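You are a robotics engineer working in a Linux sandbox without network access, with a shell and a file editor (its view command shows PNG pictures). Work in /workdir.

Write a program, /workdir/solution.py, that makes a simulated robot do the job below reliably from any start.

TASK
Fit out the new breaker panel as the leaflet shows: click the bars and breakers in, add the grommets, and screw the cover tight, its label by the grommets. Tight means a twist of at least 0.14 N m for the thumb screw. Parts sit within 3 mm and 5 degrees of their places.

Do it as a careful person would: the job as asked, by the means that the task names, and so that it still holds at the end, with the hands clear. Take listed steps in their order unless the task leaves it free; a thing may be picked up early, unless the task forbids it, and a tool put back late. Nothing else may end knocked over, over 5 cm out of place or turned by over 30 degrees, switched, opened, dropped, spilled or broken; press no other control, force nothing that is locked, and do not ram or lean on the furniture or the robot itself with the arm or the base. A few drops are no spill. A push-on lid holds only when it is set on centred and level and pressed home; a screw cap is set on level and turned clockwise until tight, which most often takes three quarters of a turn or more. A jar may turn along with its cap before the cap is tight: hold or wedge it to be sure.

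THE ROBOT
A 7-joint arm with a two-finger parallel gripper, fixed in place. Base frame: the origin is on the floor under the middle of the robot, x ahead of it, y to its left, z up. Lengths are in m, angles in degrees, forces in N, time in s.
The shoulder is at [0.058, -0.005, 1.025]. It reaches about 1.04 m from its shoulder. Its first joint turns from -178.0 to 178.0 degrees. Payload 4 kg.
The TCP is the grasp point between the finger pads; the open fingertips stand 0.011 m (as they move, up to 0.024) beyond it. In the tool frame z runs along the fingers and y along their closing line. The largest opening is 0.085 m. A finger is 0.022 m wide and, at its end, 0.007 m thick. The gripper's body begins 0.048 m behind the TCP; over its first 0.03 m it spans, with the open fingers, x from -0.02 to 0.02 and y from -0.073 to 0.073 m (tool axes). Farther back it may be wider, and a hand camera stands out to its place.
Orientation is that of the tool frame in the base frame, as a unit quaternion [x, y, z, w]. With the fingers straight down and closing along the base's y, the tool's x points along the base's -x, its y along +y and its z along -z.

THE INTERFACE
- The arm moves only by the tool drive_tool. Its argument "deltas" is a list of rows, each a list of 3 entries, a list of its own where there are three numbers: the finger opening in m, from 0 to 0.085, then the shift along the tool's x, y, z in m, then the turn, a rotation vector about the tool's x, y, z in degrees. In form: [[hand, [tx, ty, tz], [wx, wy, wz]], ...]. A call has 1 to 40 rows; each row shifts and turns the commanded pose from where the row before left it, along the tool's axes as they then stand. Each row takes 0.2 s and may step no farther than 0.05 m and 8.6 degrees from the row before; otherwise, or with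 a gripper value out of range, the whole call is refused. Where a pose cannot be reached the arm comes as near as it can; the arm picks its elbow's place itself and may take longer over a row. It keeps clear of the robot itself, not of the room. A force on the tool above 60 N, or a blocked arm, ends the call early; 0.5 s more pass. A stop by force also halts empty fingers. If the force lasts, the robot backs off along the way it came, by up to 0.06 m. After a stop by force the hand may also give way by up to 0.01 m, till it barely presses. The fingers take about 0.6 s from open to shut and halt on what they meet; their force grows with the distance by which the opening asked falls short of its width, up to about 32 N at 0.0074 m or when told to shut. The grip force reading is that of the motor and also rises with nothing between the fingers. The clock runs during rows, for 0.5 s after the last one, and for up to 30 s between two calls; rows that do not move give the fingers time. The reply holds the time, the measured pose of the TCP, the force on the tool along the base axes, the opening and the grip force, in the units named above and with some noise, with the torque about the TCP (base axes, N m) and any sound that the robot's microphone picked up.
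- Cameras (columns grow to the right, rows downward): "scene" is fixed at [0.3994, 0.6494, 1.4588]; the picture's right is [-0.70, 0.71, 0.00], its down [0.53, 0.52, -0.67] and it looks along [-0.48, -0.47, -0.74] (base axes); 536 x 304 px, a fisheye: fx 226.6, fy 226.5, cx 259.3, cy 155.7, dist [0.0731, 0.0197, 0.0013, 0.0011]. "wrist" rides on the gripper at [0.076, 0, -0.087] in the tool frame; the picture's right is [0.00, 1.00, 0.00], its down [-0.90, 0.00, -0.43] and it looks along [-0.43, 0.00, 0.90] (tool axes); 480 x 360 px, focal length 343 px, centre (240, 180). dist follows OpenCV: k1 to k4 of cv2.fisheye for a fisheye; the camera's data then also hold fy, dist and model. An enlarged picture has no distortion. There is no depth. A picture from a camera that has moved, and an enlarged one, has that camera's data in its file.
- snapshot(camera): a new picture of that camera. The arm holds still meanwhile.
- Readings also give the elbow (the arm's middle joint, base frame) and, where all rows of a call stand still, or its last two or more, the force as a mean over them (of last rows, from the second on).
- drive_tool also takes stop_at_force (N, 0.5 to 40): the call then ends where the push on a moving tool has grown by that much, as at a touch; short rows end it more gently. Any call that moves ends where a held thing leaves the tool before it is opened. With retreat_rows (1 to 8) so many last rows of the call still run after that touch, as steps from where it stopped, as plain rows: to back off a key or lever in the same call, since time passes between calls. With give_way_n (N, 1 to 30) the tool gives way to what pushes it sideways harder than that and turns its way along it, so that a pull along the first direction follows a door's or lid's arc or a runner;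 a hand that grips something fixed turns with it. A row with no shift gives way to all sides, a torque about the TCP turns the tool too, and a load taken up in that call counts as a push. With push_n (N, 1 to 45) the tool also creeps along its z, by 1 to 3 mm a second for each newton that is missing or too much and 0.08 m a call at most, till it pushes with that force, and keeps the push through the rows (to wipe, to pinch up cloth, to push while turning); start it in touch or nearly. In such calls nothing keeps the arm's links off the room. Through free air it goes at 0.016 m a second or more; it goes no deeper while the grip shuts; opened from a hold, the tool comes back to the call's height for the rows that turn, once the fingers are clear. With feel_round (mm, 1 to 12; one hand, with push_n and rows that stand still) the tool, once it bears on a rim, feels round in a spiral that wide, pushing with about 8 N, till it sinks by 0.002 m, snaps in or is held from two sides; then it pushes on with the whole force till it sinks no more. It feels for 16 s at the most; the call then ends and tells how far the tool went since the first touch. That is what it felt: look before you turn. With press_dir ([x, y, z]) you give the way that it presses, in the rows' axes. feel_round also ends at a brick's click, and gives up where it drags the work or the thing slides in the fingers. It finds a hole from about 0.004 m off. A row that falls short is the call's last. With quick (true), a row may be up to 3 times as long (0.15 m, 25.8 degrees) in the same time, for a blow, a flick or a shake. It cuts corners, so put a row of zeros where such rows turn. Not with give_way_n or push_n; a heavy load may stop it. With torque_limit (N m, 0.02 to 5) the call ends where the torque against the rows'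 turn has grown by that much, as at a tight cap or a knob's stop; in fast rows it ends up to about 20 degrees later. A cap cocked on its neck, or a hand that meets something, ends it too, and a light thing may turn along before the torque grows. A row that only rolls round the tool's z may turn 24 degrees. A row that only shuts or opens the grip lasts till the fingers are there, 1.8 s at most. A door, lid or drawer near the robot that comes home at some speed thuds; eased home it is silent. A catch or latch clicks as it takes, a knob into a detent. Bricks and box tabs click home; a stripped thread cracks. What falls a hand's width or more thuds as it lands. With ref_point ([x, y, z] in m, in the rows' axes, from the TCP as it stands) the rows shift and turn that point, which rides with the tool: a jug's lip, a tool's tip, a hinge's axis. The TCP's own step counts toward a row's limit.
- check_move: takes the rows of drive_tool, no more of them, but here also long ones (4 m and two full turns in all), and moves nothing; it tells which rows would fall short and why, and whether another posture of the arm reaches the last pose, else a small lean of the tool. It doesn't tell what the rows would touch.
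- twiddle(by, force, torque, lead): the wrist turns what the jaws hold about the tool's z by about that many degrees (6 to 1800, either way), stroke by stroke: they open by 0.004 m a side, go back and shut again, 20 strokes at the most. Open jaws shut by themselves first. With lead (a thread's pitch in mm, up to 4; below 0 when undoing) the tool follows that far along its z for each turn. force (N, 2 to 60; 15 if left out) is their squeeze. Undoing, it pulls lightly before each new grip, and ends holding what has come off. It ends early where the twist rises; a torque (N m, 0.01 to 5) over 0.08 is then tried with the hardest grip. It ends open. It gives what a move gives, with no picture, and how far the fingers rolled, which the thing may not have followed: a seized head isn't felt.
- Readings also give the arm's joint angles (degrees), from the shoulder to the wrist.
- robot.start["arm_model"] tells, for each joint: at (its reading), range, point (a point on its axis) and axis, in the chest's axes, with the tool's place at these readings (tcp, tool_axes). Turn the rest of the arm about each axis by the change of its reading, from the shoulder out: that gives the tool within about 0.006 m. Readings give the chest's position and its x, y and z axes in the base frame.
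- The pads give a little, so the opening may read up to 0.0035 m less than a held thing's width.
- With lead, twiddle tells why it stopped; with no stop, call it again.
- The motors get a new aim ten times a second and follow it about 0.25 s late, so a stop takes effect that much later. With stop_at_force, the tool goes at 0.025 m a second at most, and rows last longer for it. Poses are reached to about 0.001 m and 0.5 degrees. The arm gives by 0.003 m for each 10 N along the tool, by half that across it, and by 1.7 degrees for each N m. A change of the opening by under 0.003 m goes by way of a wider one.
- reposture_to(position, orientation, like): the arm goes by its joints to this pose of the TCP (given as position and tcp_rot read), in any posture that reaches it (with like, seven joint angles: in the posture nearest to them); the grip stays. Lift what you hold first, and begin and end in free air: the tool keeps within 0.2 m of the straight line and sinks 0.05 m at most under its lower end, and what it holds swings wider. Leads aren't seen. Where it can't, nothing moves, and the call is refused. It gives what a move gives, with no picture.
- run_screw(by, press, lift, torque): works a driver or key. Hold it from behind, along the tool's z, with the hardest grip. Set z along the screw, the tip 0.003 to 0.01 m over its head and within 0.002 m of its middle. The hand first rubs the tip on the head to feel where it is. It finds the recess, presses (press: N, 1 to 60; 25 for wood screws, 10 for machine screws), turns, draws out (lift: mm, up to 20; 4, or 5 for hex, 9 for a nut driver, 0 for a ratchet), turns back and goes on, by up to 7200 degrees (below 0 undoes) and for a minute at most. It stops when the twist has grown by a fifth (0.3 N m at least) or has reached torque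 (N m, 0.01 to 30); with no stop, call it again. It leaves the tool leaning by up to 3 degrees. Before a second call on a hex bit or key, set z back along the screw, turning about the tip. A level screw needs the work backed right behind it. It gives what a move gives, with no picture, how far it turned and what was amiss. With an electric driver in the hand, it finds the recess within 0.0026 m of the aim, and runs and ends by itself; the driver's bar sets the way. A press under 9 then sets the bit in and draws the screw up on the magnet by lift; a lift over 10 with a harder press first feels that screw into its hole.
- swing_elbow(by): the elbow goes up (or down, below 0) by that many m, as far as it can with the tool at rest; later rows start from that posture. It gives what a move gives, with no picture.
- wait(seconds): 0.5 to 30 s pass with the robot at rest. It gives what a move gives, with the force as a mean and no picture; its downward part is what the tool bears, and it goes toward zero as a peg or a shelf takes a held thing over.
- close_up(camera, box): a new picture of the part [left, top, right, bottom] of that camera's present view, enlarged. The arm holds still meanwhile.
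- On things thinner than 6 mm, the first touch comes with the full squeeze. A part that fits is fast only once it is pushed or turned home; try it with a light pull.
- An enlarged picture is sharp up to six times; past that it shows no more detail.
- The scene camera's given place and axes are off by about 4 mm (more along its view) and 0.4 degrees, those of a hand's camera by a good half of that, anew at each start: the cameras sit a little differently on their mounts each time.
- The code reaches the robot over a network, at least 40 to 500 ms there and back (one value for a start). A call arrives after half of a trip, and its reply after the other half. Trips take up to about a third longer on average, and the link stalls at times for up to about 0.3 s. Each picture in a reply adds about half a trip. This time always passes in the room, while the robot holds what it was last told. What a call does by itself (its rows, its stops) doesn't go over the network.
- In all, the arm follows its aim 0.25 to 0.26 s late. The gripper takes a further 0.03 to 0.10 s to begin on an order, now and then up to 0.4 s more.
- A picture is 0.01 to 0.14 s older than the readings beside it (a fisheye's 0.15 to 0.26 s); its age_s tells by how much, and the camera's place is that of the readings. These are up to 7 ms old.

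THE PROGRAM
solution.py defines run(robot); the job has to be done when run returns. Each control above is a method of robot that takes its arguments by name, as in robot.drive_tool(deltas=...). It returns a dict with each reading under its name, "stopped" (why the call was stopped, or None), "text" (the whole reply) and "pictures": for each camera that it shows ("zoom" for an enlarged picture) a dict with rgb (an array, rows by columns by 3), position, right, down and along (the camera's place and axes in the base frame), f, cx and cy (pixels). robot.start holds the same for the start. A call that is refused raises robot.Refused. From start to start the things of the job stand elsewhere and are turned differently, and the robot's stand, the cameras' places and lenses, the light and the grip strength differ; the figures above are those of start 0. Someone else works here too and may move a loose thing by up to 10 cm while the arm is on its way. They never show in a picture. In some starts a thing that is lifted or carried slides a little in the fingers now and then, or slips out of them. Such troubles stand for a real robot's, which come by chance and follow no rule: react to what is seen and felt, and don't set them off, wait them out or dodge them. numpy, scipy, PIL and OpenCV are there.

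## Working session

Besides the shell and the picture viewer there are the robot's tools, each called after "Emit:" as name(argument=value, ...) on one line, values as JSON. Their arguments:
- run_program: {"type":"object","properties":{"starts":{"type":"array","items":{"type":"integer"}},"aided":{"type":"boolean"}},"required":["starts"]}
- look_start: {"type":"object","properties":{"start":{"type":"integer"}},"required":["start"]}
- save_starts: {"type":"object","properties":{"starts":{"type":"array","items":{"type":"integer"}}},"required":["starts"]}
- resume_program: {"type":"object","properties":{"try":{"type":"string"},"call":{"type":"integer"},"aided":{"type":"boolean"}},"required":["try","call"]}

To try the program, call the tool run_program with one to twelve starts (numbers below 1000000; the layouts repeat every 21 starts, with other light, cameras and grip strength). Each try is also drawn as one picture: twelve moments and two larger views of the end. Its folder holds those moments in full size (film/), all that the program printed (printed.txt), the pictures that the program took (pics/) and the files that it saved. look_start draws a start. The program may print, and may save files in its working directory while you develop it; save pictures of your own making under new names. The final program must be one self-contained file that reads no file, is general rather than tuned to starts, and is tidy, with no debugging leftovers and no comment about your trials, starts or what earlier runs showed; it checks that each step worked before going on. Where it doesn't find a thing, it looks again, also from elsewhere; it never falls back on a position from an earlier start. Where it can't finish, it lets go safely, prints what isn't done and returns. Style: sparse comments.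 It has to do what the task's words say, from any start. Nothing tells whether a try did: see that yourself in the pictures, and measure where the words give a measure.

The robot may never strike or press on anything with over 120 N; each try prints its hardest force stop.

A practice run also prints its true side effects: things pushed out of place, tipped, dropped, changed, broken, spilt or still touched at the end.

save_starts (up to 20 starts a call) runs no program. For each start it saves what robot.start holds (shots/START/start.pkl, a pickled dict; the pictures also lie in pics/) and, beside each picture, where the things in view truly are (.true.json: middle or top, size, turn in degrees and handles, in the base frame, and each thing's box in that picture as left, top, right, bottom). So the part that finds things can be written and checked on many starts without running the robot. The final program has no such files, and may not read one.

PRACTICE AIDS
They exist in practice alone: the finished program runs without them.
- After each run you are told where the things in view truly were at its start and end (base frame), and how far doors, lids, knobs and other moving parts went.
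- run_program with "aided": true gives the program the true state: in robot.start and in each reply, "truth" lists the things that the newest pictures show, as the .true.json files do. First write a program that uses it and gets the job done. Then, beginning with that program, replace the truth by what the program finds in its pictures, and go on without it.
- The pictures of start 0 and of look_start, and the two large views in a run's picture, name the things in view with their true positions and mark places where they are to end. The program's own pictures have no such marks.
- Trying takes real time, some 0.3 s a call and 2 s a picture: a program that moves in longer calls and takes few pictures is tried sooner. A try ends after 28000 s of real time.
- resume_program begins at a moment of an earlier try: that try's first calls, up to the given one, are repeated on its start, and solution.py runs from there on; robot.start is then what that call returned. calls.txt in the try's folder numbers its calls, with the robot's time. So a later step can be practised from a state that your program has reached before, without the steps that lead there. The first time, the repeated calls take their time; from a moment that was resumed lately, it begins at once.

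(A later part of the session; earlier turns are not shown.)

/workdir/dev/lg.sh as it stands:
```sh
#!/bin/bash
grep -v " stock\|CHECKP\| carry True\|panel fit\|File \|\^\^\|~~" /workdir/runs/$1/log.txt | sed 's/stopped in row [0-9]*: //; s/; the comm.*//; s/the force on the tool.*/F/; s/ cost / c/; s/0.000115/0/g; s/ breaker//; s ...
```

```bash
cd /workdir; dev/lg.sh 014_start1 | grep -v "inspect.* 0\.[789].*\|grip True\|verify 0.[89]\|in hand.*\[0\.[789]\| hunt" | head -90
```

```text
16 42/4 calibrated 0.877 [0.541 -0.451 0.740] -89.8 [-0.6 0.3 2.0] [-0.151 0.126 -0.002]
31 98/36 move neutral bar final c1.34 w 0.012 hold [0.0 0.0 29.8] [0 0 -1.0] lean 0 0
47 130/36  lower [0.226 -0.590 -0.202] [-0.2 -1.7 -0.1] snap F
52 137/38 move ground bar final c1.58 w 0.012 hold [8.0 -0.0 27.8] [0 0 -1.0] lean 0 0
69 168/39  lower [-0.5 -0.3 2.5] [-1.0 2.4 -1.1]  F
72 172/39  lower [1.5 -0.5 3.4] [0.9 0.5 -2.3]  F
78 181/39  lower [-1.3 -0.7 -0.6] [-0.8 1.3 -3.2] snap F
83 189/41 move main final c0.324 w 0.044 hold [0.0 0.0 73.4] [0 0 -1.0] lean 0 0
100 221/42  lower [0.5 0.2 2.0] [-1.0 1.1 -1.1]  F
101 223/42  lower [-0.8 -0.3 -3.2] [-8.6 10.3 17.4] snap 
106 231/46 move double final c1.23 w 0.044 hold [-5.1 0.0 73.7] [0.259 0 -0.966] lean 15 15
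121 265/47  lower [-0.7 -0.1 4.6] [-0.7 1.1 -1.4]  F
125 272/47  lower [0.4 0.8 5.5] [-0.2 0.4 -0.2]  F
133 283/47  lower [-2.1 -0.7 -0.2] [-0.1 -0.4 -1.7] snap F
138 290/50 move red final c1.28 w 0.044 hold [6.0 0.0 71.4] [0 0 -1.0] lean 0 0
155 328/52  lower [0.3 0.4 5.5] [0 -0.1 -0.1]  F
163 340/52  lower [0.8 0.4 5.5] [-0.8 0.1 0.2]  F
171 352/52  lower [0.4 0.0 5.7] [-0.5 -0.5 1.7]  F
178 362/52  lower [0.4 2.0 6.0] [-0.4 0.2 -0.3]  F
186 373/52  lower [0.9 -1.6 5.5] [-0.6 -0.2 0.5]  F
189 378/52  lower [0.9 0.4 5.7] [0.2 0.2 -0.4]  F
197 389/52  lower [-1.9 -0.8 -0.5] [-1.5 3.9 10.0] snap 
202 397/54 move blue final c0.409 w 0.044 hold [6.0 0.0 71.4] [0 0 -1.0] lean 0 0
218 430/56  lower [-0.1 -0.6 -3.0] [-2.6 2.4 7.3] snap 
223 437/59 move yellow final c0.452 w 0.044 hold [6.0 0.0 71.4] [0 0 -1.0] lean 0 0
241 474/61  lower [0.3 -0.9 -3.1] [-2.4 -0.3 7.1] snap 
246 482/62 move red final c0.767 w 0.044 hold [6.0 0.0 71.4] [0 0 -1.0] lean 0 0
264 520/64  lower [0.3 -1.1 -0.2] [-6.3 4.2 10.1] snap 
269 528/66 move red final c1.53 w 0.044 hold [1.2 0.0 73.6] [0.259 0 -0.966] lean 15 15
286 565/67  lower [-1.3 -1.1 -0.5] [-0.4 -0.5 -0.2] snap F
291 572/69 move blue final c1.21 w 0.044 hold [1.2 0.0 73.6] [0.259 0 -0.966] lean 15 15
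305 602/70  lower [-1.1 -1.2 -0.4] [-4.6 4.4 10.1] snap 
310 610/72 move yellow final c1.86 w 0.044 hold [1.2 0.0 73.6] [0.259 0 -0.966] lean 15 15
326 646/74  lower [-0.4 -0.4 3.8] [-0.9 -0.9 -1.4]  F
334 658/74  lower [0.2 -0.7 4.3] [-1.3 1.6 -1.2]  F
340 667/74  lower [-1.3 -1.0 -0.5] [-4.3 4.4 8.9] snap 
345 675/75 move blue final c1.42 w 0.044 hold [1.2 0.0 73.6] [0.259 0 -0.966] lean 15 15
356 703/77  in hand blue [0.674 0.671 0.605 0.505] [-0.093 -0.002 0.127] [0.001 -0.207 0]
358 707/77  lower [-0.0 -1.4 -0.3] [-3.6 1.4 7.6] snap 
363 716/78 move grommet final c4.88 w 0.013 hold [-18.5 0.0 37.6] [0.707 0 -0.707] lean 45 45
374 740/79  lower [0.9 -0.4 23.4] [0.4 -0.3 1.3]  F
378 746/79  lower [1.0 -0.1 23.4] [-1.1 -0.8 0.1]  F
382 753/79  lower [-1.4 -0.2 -0.4] [0.8 -0.2 1.7]  F
387 760/82 move grommet [-75.0 -175.0 -0.4] c7.84 w 0.03 hold [0.0 14.5 37.2] [0 -0.5 -0.866] lean 30 30
399 788/82  lower [-0.201 0.190 -0.015] [-0.8 0.2 0.2]  F
402 794/83 move grommet final c0.275 w 0.013 hold [0.0 0.0 33.3] [0 0 -1.0] lean 0 0
419 824/83  lower [-0.238 -0.425 -0.5] [0.0 0.7 1.5]  F
424 831/86 move grommet [-75.0 -175.0 -0.4] c4.2 w 0.03 hold [0.0 5.8 33.5] [0 -0.259 -0.966] lean 15 15
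433 850/86  in hand grommet [0.683 0.485 0.414 0.427] [-0.158 -0.001 0.101] [0 -0.048 0]
436 855/86  lower [0.785 0.941 -0.036] [-0.3 0.7 0.5]  F
439 860/87 move grommet final c0.196 w 0.013 hold [-0.0 0.0 30.8] [0 0 -1.0] lean 0 0
452 884/87  lower [-0.2 -0.7 21.3] [-1.9 1.2 0.0]  F
460 896/88  lower [-0.018 -0.693 -0.6] [0 0.8 1.0]  F
```

```bash
cd /workdir; ls; ls src dev runs | head -120; wc -l src/*; cat src/a_geometry.py src/b_shapes.py
```

```text
dev
my
pics
runs
shots
solution.py
src
start0
dev:
ba.py
build.sh
c1.py
c2.py
c3.py
e1.py
e2.py
e3.py
e4.py
e5.py
e6.py
fw.py
hook.py
lg.sh
lib0.py
lib1.py
mont.py
sub.py
t1.py
t10.py
t11.py
t12.py
t13.py
t14.py
t15.py
t2.py
t3.py
t4.py
t5.py
t6.py
t7.py
t8.py
t9.py
vis.py
x1.py
x2.py

runs:
002_start1
003_start7
004_start2
004_start2_m.npy
005_start2
005_start2_m.npy
006_start2
007_start2
008_start2
008_start23
008_start44
008_start65
009_start44
010_start0
010_start1
011_start0
011_start1
012_start24
012_start25
012_start26
012_start28
012_start30
012_start31
012_start32
012_start35
012_start40
013_start0
013_start44
014_start0
014_start1
014_start26
014_start44

src:
a_geometry.py
b_shapes.py
c_vision.py
d_arm.py
e_scene.py
f_grips.py
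g_job.py
  207 src/a_geometry.py
  185 src/b_shapes.py
  331 src/c_vision.py
  151 src/d_arm.py
  311 src/e_scene.py
  171 src/f_grips.py
  203 src/g_job.py
 1559 total
"""Fits out the bar breaker panel: bars, breakers, grommets, cover, thumb screws."""
import functools
import itertools

import cv2
import numpy as np
from scipy.spatial.transform import Rotation

MM = 0.001
EYE = np.eye(3)
UP = EYE[2]


# ---------------------------------------------------------------- geometry

def unit(v):
    v = np.asarray(v, float)
    return v / (np.linalg.norm(v, axis=-1, keepdims=True) + 1e-12)


def turn(vector):
    flat = np.array(vector, float).reshape(-1, 3)
    return (Rotation.from_rotvec(flat, degrees=True).as_matrix() if len(flat) else flat).reshape(np.shape(vector) + (3,))


def about(axis, degrees):
    return turn(np.multiply.outer(degrees, EYE[axis]))


def turn_vector(R):
    return Rotation.from_matrix(R).as_rotvec(degrees=True)


def angle_of(R):
    return np.degrees(np.arccos(np.clip((np.trace(R, axis1=-2, axis2=-1) - 1) / 2, -1, 1)))


def between(a, b):
    return np.degrees(np.arccos(np.clip(np.sum(unit(a) * unit(b), -1), -1, 1)))


def swing(a, b):
    """The least turn that takes direction a to b, as a vector."""
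    axis = np.cross(a, b)
    if np.linalg.norm(axis) < 1e-9:
        axis = np.cross(a, EYE[np.argmin(np.abs(a))])
    return unit(axis) * between(a, b)


def wrap(degrees):
    return (degrees + 180) % 360 - 180


def transposed(R):
    return np.swapaxes(R, -1, -2)


class Pose:
    """One rigid pose, or an array of them."""

    def __init__(self, p=(0, 0, 0), R=EYE):
        self.p, self.R = np.array(p, float), np.array(R, float)

    def __mul__(self, other):
        return Pose(self.p + (self.R @ other.p[..., None])[..., 0], self.R @ other.R)

    def __getitem__(self, index):
        return Pose(self.p[index], self.R[index])

    def __len__(self):
        return len(self.p)

    def inverse(self):
        back = transposed(self.R)
        return Pose(-(back @ self.p[..., None])[..., 0], back)

    def of(self, points):
        points = np.asarray(points, float)
        if self.p.ndim == 1:
            return points @ self.R.T + self.p
        return points @ transposed(self.R) + self.p[:, None]

    def moved(self, by):
        return Pose(self.p + by, self.R)

    def raised(self, by):
        return self.moved(UP * by)

    def backed(self, by):
        return self.moved(-self.R[..., 2] * by)

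    @property
    def yaw(self):
        return np.degrees(np.arctan2(self.R[1, 0], self.R[0, 0]))

    @staticmethod
    def stack(poses):
        return Pose([q.p for q in poses], [q.R for q in poses])

    @staticmethod
    def join(arrays):
        return Pose(np.concatenate([q.p for q in arrays]), np.concatenate([q.R for q in arrays]))


class Solids:
    """Oriented blocks; a round one is a cylinder about its z."""

    def __init__(self, centre, R, half, colour, round_):
        self.centre, self.R, self.half, self.colour, self.round = centre, R, half, colour, round_

    @staticmethod
    def of(rows):
        a = np.array([tuple(r) + (0,) * (8 - len(r)) for r in rows], float).reshape(-1, 8)
        ends = a[:, :6].reshape(-1, 3, 2) * MM
        return Solids(ends.mean(2), np.tile(EYE, (len(a), 1, 1)), np.abs(ends[..., 1] - ends[..., 0]) / 2,
                      a[:, 6].astype(int), a[:, 7] > 0)

    @staticmethod
    def join(items):
        items = [s.fields() for s in items] or [Solids.of([]).fields()]
        return Solids(*map(np.concatenate, zip(*items)))

    def fields(self):
        return self.centre, self.R, self.half, self.colour, self.round

    def __getitem__(self, index):
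        return Solids(*[f[index] for f in self.fields()])

    def __len__(self):
        return len(self.centre)

    def at(self, pose):
        return Solids(pose.of(self.centre), pose.R @ self.R, self.half, self.colour, self.round)

    def corners(self):
        signs = np.array(list(itertools.product((-1, 1), repeat=3)))
        return self.centre[:, None] + (signs * self.half[:, None]) @ transposed(self.R)

    def hull(self):
        """Corners of the blocks and points on the cylinders' rims."""
        rim = np.array([(np.cos(a), np.sin(a), z) for a in np.arange(16) * np.pi / 8 for z in (-1, 1)])
        rims = [centre + (rim * half) @ R.T for centre, R, half, _, _ in zip(*self[self.round].fields())]
        return np.concatenate([self[~self.round].corners().reshape(-1, 3)] + rims)

    def distances(self, points):
        """Signed distances, points by blocks."""
        q = np.einsum('pbi,bij->pbj', points[:, None] - self.centre, self.R)
        d = np.abs(q) - self.half
        d[:, self.round, :2] = (np.linalg.norm(q[..., :2], axis=-1) - self.half[:, 0])[:, self.round, None]
        return np.linalg.norm(np.maximum(d, 0), axis=-1) + np.minimum(d.max(-1), 0)

    def hit(self, i, origin, rays):
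        """How far along each ray block i is met; infinite for a miss."""
        o, v, half = (origin - self.centre[i]) @ self.R[i], rays @ self.R[i] + 1e-12, self.half[i]
        a, b = (-half - o) / v, (half - o) / v
        near, far = np.minimum(a, b), np.maximum(a, b)
        if self.round[i]:
            vv = v[..., 0] ** 2 + v[..., 1] ** 2
            mid = -(v[..., :2] @ o[:2]) / vv
            chord = mid ** 2 - (o[:2] @ o[:2] - half[0] ** 2) / vv
            chord = np.sign(chord) * np.sqrt(np.abs(chord))
            near[..., 0], far[..., 0] = mid - chord, mid + chord
        near = np.maximum(np.maximum(near[..., 0], near[..., 1]), near[..., 2])
        far = np.minimum(np.minimum(far[..., 0], far[..., 1]), far[..., 2])
        return np.where((near < far) & (far > 0), near, np.inf)

    def blocks(self, eye, points, slack):
        """Which points are hidden from the eye."""
        hidden = np.zeros(len(points), bool)
        if len(points):
            rays, far = unit(points - eye), np.linalg.norm(points - eye, axis=1)
            along = (self.centre - eye) @ rays.T
            aside = np.sum((self.centre - eye) ** 2, 1)[:, None] - along ** 2
            for i in np.nonzero((aside < np.sum(self.half ** 2, 1)[:, None]).any(1))[0]:
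                hidden |= self.hit(i, eye, rays) < far - slack
        return hidden


def gaps(body, poses, world, limit=0.03):
    """The gap between each block of the body and the world at each pose, up to limit; below 0 they overlap."""
    result = np.full((len(poses), len(body)), limit)
    extent = (np.abs(world.R) @ world.half[..., None])[..., 0] + limit
    world_low, world_high = world.centre - extent, world.centre + extent
    for first in range(0, len(poses), 400):
        part = poses[first:first + 400]
        centres, axes = part.of(body.centre), part.R[:, None] @ body.R
        extent = (np.abs(axes) @ body.half[..., None])[..., 0]
        low, high = centres - extent, centres + extent
        k, j = np.nonzero(((low.min(0)[:, None] < world_high) & (high.max(0)[:, None] > world_low)).all(-1))
        n, pair = np.nonzero(((low[:, k] < world_high[j]) & (high[:, k] > world_low[j])).all(-1))
        k, j = k[pair], j[pair]
        t, a, b = np.einsum('ni,nij->nj', centres[n, k] - world.centre[j], world.R[j]), world.half[j], body.half[k]
        C = transposed(world.R[j]) @ axes[n, k]
        A = np.abs(C)
        gap = np.maximum((np.abs(t) - a - np.einsum('nij,nj->ni', A, b)).max(1),
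                         (np.abs(np.einsum('ni,nij->nj', t, C)) - b - np.einsum('ni,nij->nj', a, A)).max(1))
        n, k, t, a, b, C, A, gap = [x[gap < limit] for x in (n, k, t, a, b, C, A, gap)]
        for i in range(3):
            u, v = (i + 1) % 3, (i + 2) % 3
            length = np.sqrt(np.maximum(1 - C[:, i] ** 2, 1e-4))
            apart = np.abs(t[:, v, None] * C[:, u] - t[:, u, None] * C[:, v]) - a[:, u, None] * A[:, v] - a[:, v, None] * A[:, u] \
                - b[:, [1, 2, 0]] * A[:, i][:, [2, 0, 1]] - b[:, [2, 0, 1]] * A[:, i][:, [1, 2, 0]]
            gap = np.maximum(gap, np.where(length > 0.05, apart / length, -1).max(1))
        np.minimum.at(result, (first + n, k), gap)
    return result


# ---------------------------------------------------------------- shapes (mm)

WOOD, PALE, GREY, BLACK, RED, BLUE, YELLOW, GREEN, WHITE, BRASS, STEEL, OTHER = range(12)


def ring(centre, radius, axis=2, sign=1, count=10):
    """A round mark on a face, as edge rows: point, tangent, two normals, smooth, weight."""
    u, v, n = EYE[(axis + 1) % 3], EYE[(axis + 2) % 3], EYE[axis] * sign
    a = (np.arange(count)[:, None] + 0.5) * 2 * np.pi / count
    out, along = np.cos(a) * u + np.sin(a) * v, np.cos(a) * v - np.sin(a) * u
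    return [np.r_[(centre + radius * o) * MM, t, n, n, 0] for o, t in zip(out, along)]


class Shape:
    """Blocks, with points sampled on their edges and faces for matching with pictures."""

    def __init__(self, name, rows, key, step, marks=(), same=(EYE,), rests=(EYE,), paint=(), bevel=0, twins=()):
        self.name, self.key, self.step, self.same, self.rests = name, key, step * MM, np.array(same), np.array(rests)
        self.solids, self.looks, self.bevel = Solids.of(rows), Solids.of(list(rows) + list(paint)), bevel * MM
        self.twins, self.corners = list(twins), self.solids.hull()
        self.middle = (self.corners.min(0) + self.corners.max(0)) / 2
        self.radius = np.linalg.norm(self.corners - self.middle, axis=1).max()
        self.colours = sorted(set(self.looks.colour))
        shuffled = np.random.default_rng(0).permutation
        self.edges = shuffled(self.sample_edges(self.step) + list(marks))
        self.skin = shuffled(self.sample_skin(self.step))

    def apart(self, turns, R):
        """The angles between turns of the shape, its symmetry aside."""
        return angle_of(transposed(turns)[..., None, :, :] @ (R @ self.same)).min(-1)

    def colour_at(self, points):
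        inside = self.looks.distances(points) < 0
        last = len(self.looks) - 1 - inside[:, ::-1].argmax(1)
        return np.where(inside.any(1), self.looks.colour[last], -1)

    def sample_edges(self, step):
        rows, s = [], self.looks
        for centre, half, round_ in zip(s.centre, s.half, s.round):
            if round_:
                count = 24
                for a in np.arange(count) * 360 / count:
                    out, along = about(2, a).T[:2]
                    for end in (-1, 1) if half[0] > step or a % 45 == 0 else ():
                        rows.append(np.r_[centre + out * half[0] + UP * end * half[2], along, out, UP * end, 0])
                    for z in (-0.6, 0, 0.6) if half[2] > step else ():
                        rows.append(np.r_[centre + out * half[0] + UP * z * half[2], UP,
                                          about(2, a - 180 / count)[:, 0], about(2, a + 180 / count)[:, 0], 1])
                continue
            for axis, i, j in itertools.product(range(3), (-1, 1), (-1, 1)):
                n, m = EYE[(axis + 1) % 3] * i, EYE[(axis + 2) % 3] * j
                count = int(2 * half[axis] / step + 0.6)
                for t in (np.arange(count) + 0.5) * 2 / max(count, 1) - 1:
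                    rows.append(np.r_[centre + (n + m + EYE[axis] * t) * half, EYE[axis], n, m, 0])
        rows = np.array(rows)
        P, n, m = rows[:, :3], rows[:, 6:9] * 4e-5, rows[:, 9:12] * 4e-5
        own, above, beside, across = [self.colour_at(P + i * n + j * m) for i, j in ((-1, -1), (1, -1), (-1, 1), (1, 1))]
        hidden = (above >= 0) & (beside >= 0)
        seamless = ((above == own) | (beside == own) | (above == across) & (above >= 0) & (across == own)
                    | (beside == across) & (beside >= 0) & (across == own))
        rows[above >= 0, 6:9] = rows[above >= 0, 9:12]
        rows[beside >= 0, 9:12] = rows[beside >= 0, 6:9]
        return list(rows[(rows[:, 12] > 0) | ~hidden & ~seamless])

    def sample_skin(self, step):
        """Rows of point, normal, area and colour."""
        rows, s = [], self.looks
        for centre, half, colour, round_ in zip(s.centre, s.half, s.colour, s.round):
            counts = np.maximum((2 * half / step / 1.3).round().astype(int), 1)
            ticks = [((np.arange(c) + 0.5) * 2 / c - 1) * h for c, h in zip(counts, half)]
            for axis, sign in itertools.product((2,) if round_ else range(3), (-1, 1)):
                spots = np.array(list(itertools.product(*ticks[:axis], [sign * half[axis]], *ticks[axis + 1:])))
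                area = 4 * half.prod() / half[axis] / len(spots)
                rows += [np.r_[centre + q, EYE[axis] * sign, area, colour] for q in spots
                         if not round_ or np.hypot(*q[:2]) < half[0] * 0.9]
            for out, z in itertools.product(about(2, np.arange(0, 360, 30))[:, :, 0], ticks[2]) if round_ else ():
                rows.append(np.r_[centre + out * half[0] + UP * z, out, np.pi * half[0] * half[2] / 3 / counts[2], colour])
        rows = np.array(rows)
        return rows[self.colour_at(rows[:, :3] + rows[:, 3:6] * 4e-5) < 0]

    def turned(self, pose, R):
        """The pose after a turn about the shape's middle, in its own axes."""
        return pose * Pose(self.middle - R @ self.middle, R)

    def levelled(self, pose, floor):
        """The nearest pose in which the shape rests flat on the floor, if there is one close by."""
        turns = (pose.R @ self.same)[:, None] @ transposed(self.rests)
        i, j = np.unravel_index(turns[..., 2, 2].argmax(), turns.shape[:2])
        if turns[i, j, 2, 2] < 0.985 or abs(pose.of(self.corners)[:, 2].min() - floor) > 0.005:
            return None
        return self.resting(*pose.of(self.middle)[:2], floor, turn(swing(turns[i, j, :, 2], UP)) @ pose.R)

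    def resting(self, x, y, floor, R):
        """The pose with that turn whose middle is over x, y and whose lowest point is on the floor."""
        p = np.array([x, y, 0.0]) - R @ self.middle
        p[2] = floor - (self.corners @ R[2]).min()
        return Pose(p, R)


def mirrored(x0, x1, y0, y1, *rest, x=(1, -1), y=(1, -1)):
    return [(i * x0, i * x1, j * y0, j * y1, *rest) for i in x for j in y]


def disc(x, y, radius, z0, z1, colour):
    return x - radius, x + radius, y - radius, y + radius, z0, z1, colour, 1


RIM, BUS, SEAT, NOTCH, PITCH = 66, 14, 32, 42, 19
HOLES = [(i * 147, j * 82) for i, j in ((-1, -1), (1, 1), (1, -1), (-1, 1))]
SIDES = [EYE, about(1, 90), about(1, -90), about(0, 90), about(0, -90), about(0, 180)]
HALF_TURNS = [EYE, about(2, 180), about(0, 180), about(1, 180)]


def panel_shape():
    rows = [(-160, 160, -95, 95, 1, 6, GREY), (-160, 160, 91, 95, 1, RIM, GREY), (-160, 160, -95, -91, 1, NOTCH, GREY),
            (-115, 115, -42.7, 42.7, 6, BUS, BLACK)]
    rows += mirrored(156, 160, -95, 95, 1, RIM, GREY, y=(1,)) + mirrored(138, 156, 73, 91, 51, RIM, GREY)
    rows += mirrored(10.5, 69.5, -95, -91, NOTCH, RIM, GREY, y=(1,)) + mirrored(90.5, 160, -95, -91, NOTCH, RIM, GREY, y=(1,))
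    rows += mirrored(-118, 118, 39.3, 42.7, 6, 20.3, BLACK, x=(1,)) + mirrored(160, 178, -9, 9, 0, 3, GREY, y=(1,))
    for y, colour in ((65, WHITE), (-65, GREEN)):
        rows += [(-73.5, 73.5, y - 9.5, y + 9.5, 6, SEAT, colour)]
        for wall in ((70.5, 73.5, y - 9.5, y + 9.5), (25, 73.5, y - 9.5, y - 6.5), (25, 73.5, y + 6.5, y + 9.5)):
            rows += mirrored(*wall, SEAT, 37.5, colour, y=(1,))
    paint = [(x - 1.4, x + 1.4, 12.5, 27.5, BUS, 20.5, OTHER) for x in np.arange(-5.5, 6) * PITCH]
    marks = [row for x, y in HOLES for row in ring((x, y, RIM), 2.75, count=12)]
    return Shape('panel', rows, GREEN, 8, marks, paint=paint)


def breaker_shape(name, poles, colour):
    w, t = poles * PITCH / 2 - 0.5, 5 if poles == 1 else 14.5
    rows = [(-w, w, -38, 38, 0, 49.5, BLACK), (-w, w, -22, 22, 49.5, 60, colour), (-t, t, -11.8, -3.8, 60, 70, colour)]
    paint = [disc((i - (poles - 1) / 2) * PITCH, -31, 3.6, 49.5, 49.7, STEEL) for i in range(poles)]
    return Shape(name, rows, colour, 5, rests=SIDES[:5], paint=paint, bevel=1.3, twins=[about(2, 180)])


def bar_shape(name, colour):
    xs = np.arange(-60, 61, 12)
    marks = [row for x in xs for side in (1, -1) for row in ring((x, 6 * side, 7), 1.8, 1, side, 4)]
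    return Shape(name, [(-70, 70, -6, 6, 0, 14, colour)], colour, 6, marks, HALF_TURNS[:2], [SIDES[i] for i in (0, 1, 3, 5)],
                 [disc(x, 0, 3.4, 14, 15.6, colour) for x in xs], 0.8, about(0, [90, 180, 270]))


def cover_shape():
    rows = mirrored(-160, 160, 23, 95, 0.5, 3, GREY, x=(1,)) + mirrored(115, 160, -23, 23, 0.5, 3, GREY, y=(1,))
    rows += [(-30, 30, 52, 58, 3, 25, BLACK)]
    marks = [row for x, y in HOLES for row in ring((x, y, 3), 3.5, count=12)]
    return Shape('cover', rows, GREY, 14, marks, paint=[(-114, 114, -73, -29.3, 3, 3.2, WHITE)], bevel=0.5)


PANEL = panel_shape()
GROUND_BAR, NEUTRAL_BAR = bar_shape('ground bar', BRASS), bar_shape('neutral bar', STEEL)
MAIN, DOUBLE = breaker_shape('main breaker', 2, BLACK), breaker_shape('double breaker', 2, GREEN)
RED_20, BLUE_15, YELLOW_GF = [breaker_shape(name + ' breaker', 1, colour)
                              for name, colour in (('red', RED), ('blue', BLUE), ('yellow', YELLOW))]
GROMMET = Shape('grommet', mirrored(-15, 15, 2.5, 6.5, 0, 24, BLACK, x=(1,)) + [(-10, 10, -2.5, 2.5, 0, 24, BLACK)],
                BLACK, 3.5, same=HALF_TURNS, rests=[SIDES[i] for i in (0, 1, 3)], bevel=1.2, twins=[about(1, 90)])
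COVER = cover_shape()
SCREW = Shape('thumb screw', [disc(0, 0, 9.5, 14, 28, STEEL), disc(0, 0, 2.5, 0, 14, STEEL)], STEEL, 3.5,
              same=about(2, np.arange(0, 360, 15)), rests=[SIDES[i] for i in (0, 1, 5)], bevel=0.5)
LEAFLET = Shape('leaflet', [(-210, 210, 0, 300, -4, 0, WHITE)], WHITE, 14, rests=[about(0, 60)])
STRIP = Shape('screw strip', [(-85, 85, -14, 14, 0, 16, PALE)], PALE, 8, same=HALF_TURNS[:2])
REST = Shape('cover rest', [(-80, 80, -8, 8, 0, 18, PALE)], PALE, 8, same=HALF_TURNS[:2])
BENCH = Solids.of([(-650, 650, -275, 400, -100, 0, WOOD), (-1500, 1500, 400, 500, 0, 1000, OTHER),
                   (680, 800, -1500, 1500, 0, 1000, OTHER)])


def fingertip(opening):
    """How far the fingertips stand beyond the TCP."""
    return np.interp(opening, [0, 0.02, 0.03, 0.044, 0.06, 0.072, 0.085],
                     [0.0243, 0.0243, 0.0236, 0.0219, 0.0187, 0.0154, 0.0109])


def hand_shape(opening):
    """The first four blocks are the fingers' ends."""
    y, z = opening / 2 / MM, fingertip(opening) / MM
    rows = mirrored(-11, 11, y, y + 7.5, z - 6, z, BLACK, x=(1,)) + mirrored(-11, 11, y, y + 13, z - 37, z - 6, BLACK, x=(1,))
    rows += mirrored(-15, 15, y + 2, y + 31, z - 58, z - 37, BLACK, x=(1,))
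    rows += mirrored(-20, 20, max(y - 12, 0), max(y + 31, 50), -48, z - 50, BLACK, x=(1,))
    reach = max(y + 31, 63)
    rows += [(-20, 20, -reach, reach, -93, -48, BLACK), (-56, -30, -16, 16, -120, -77, BLACK),
             (35, 99, -15, 15, -122, -77, BLACK), (30, 80, -49, 49, -172, -123, BLACK),
             (-37, 37, -37, 37, -150, -90, BLACK), (-45, 45, -45, 45, -355, -150, BLACK)]
    return Solids.of(rows)
```

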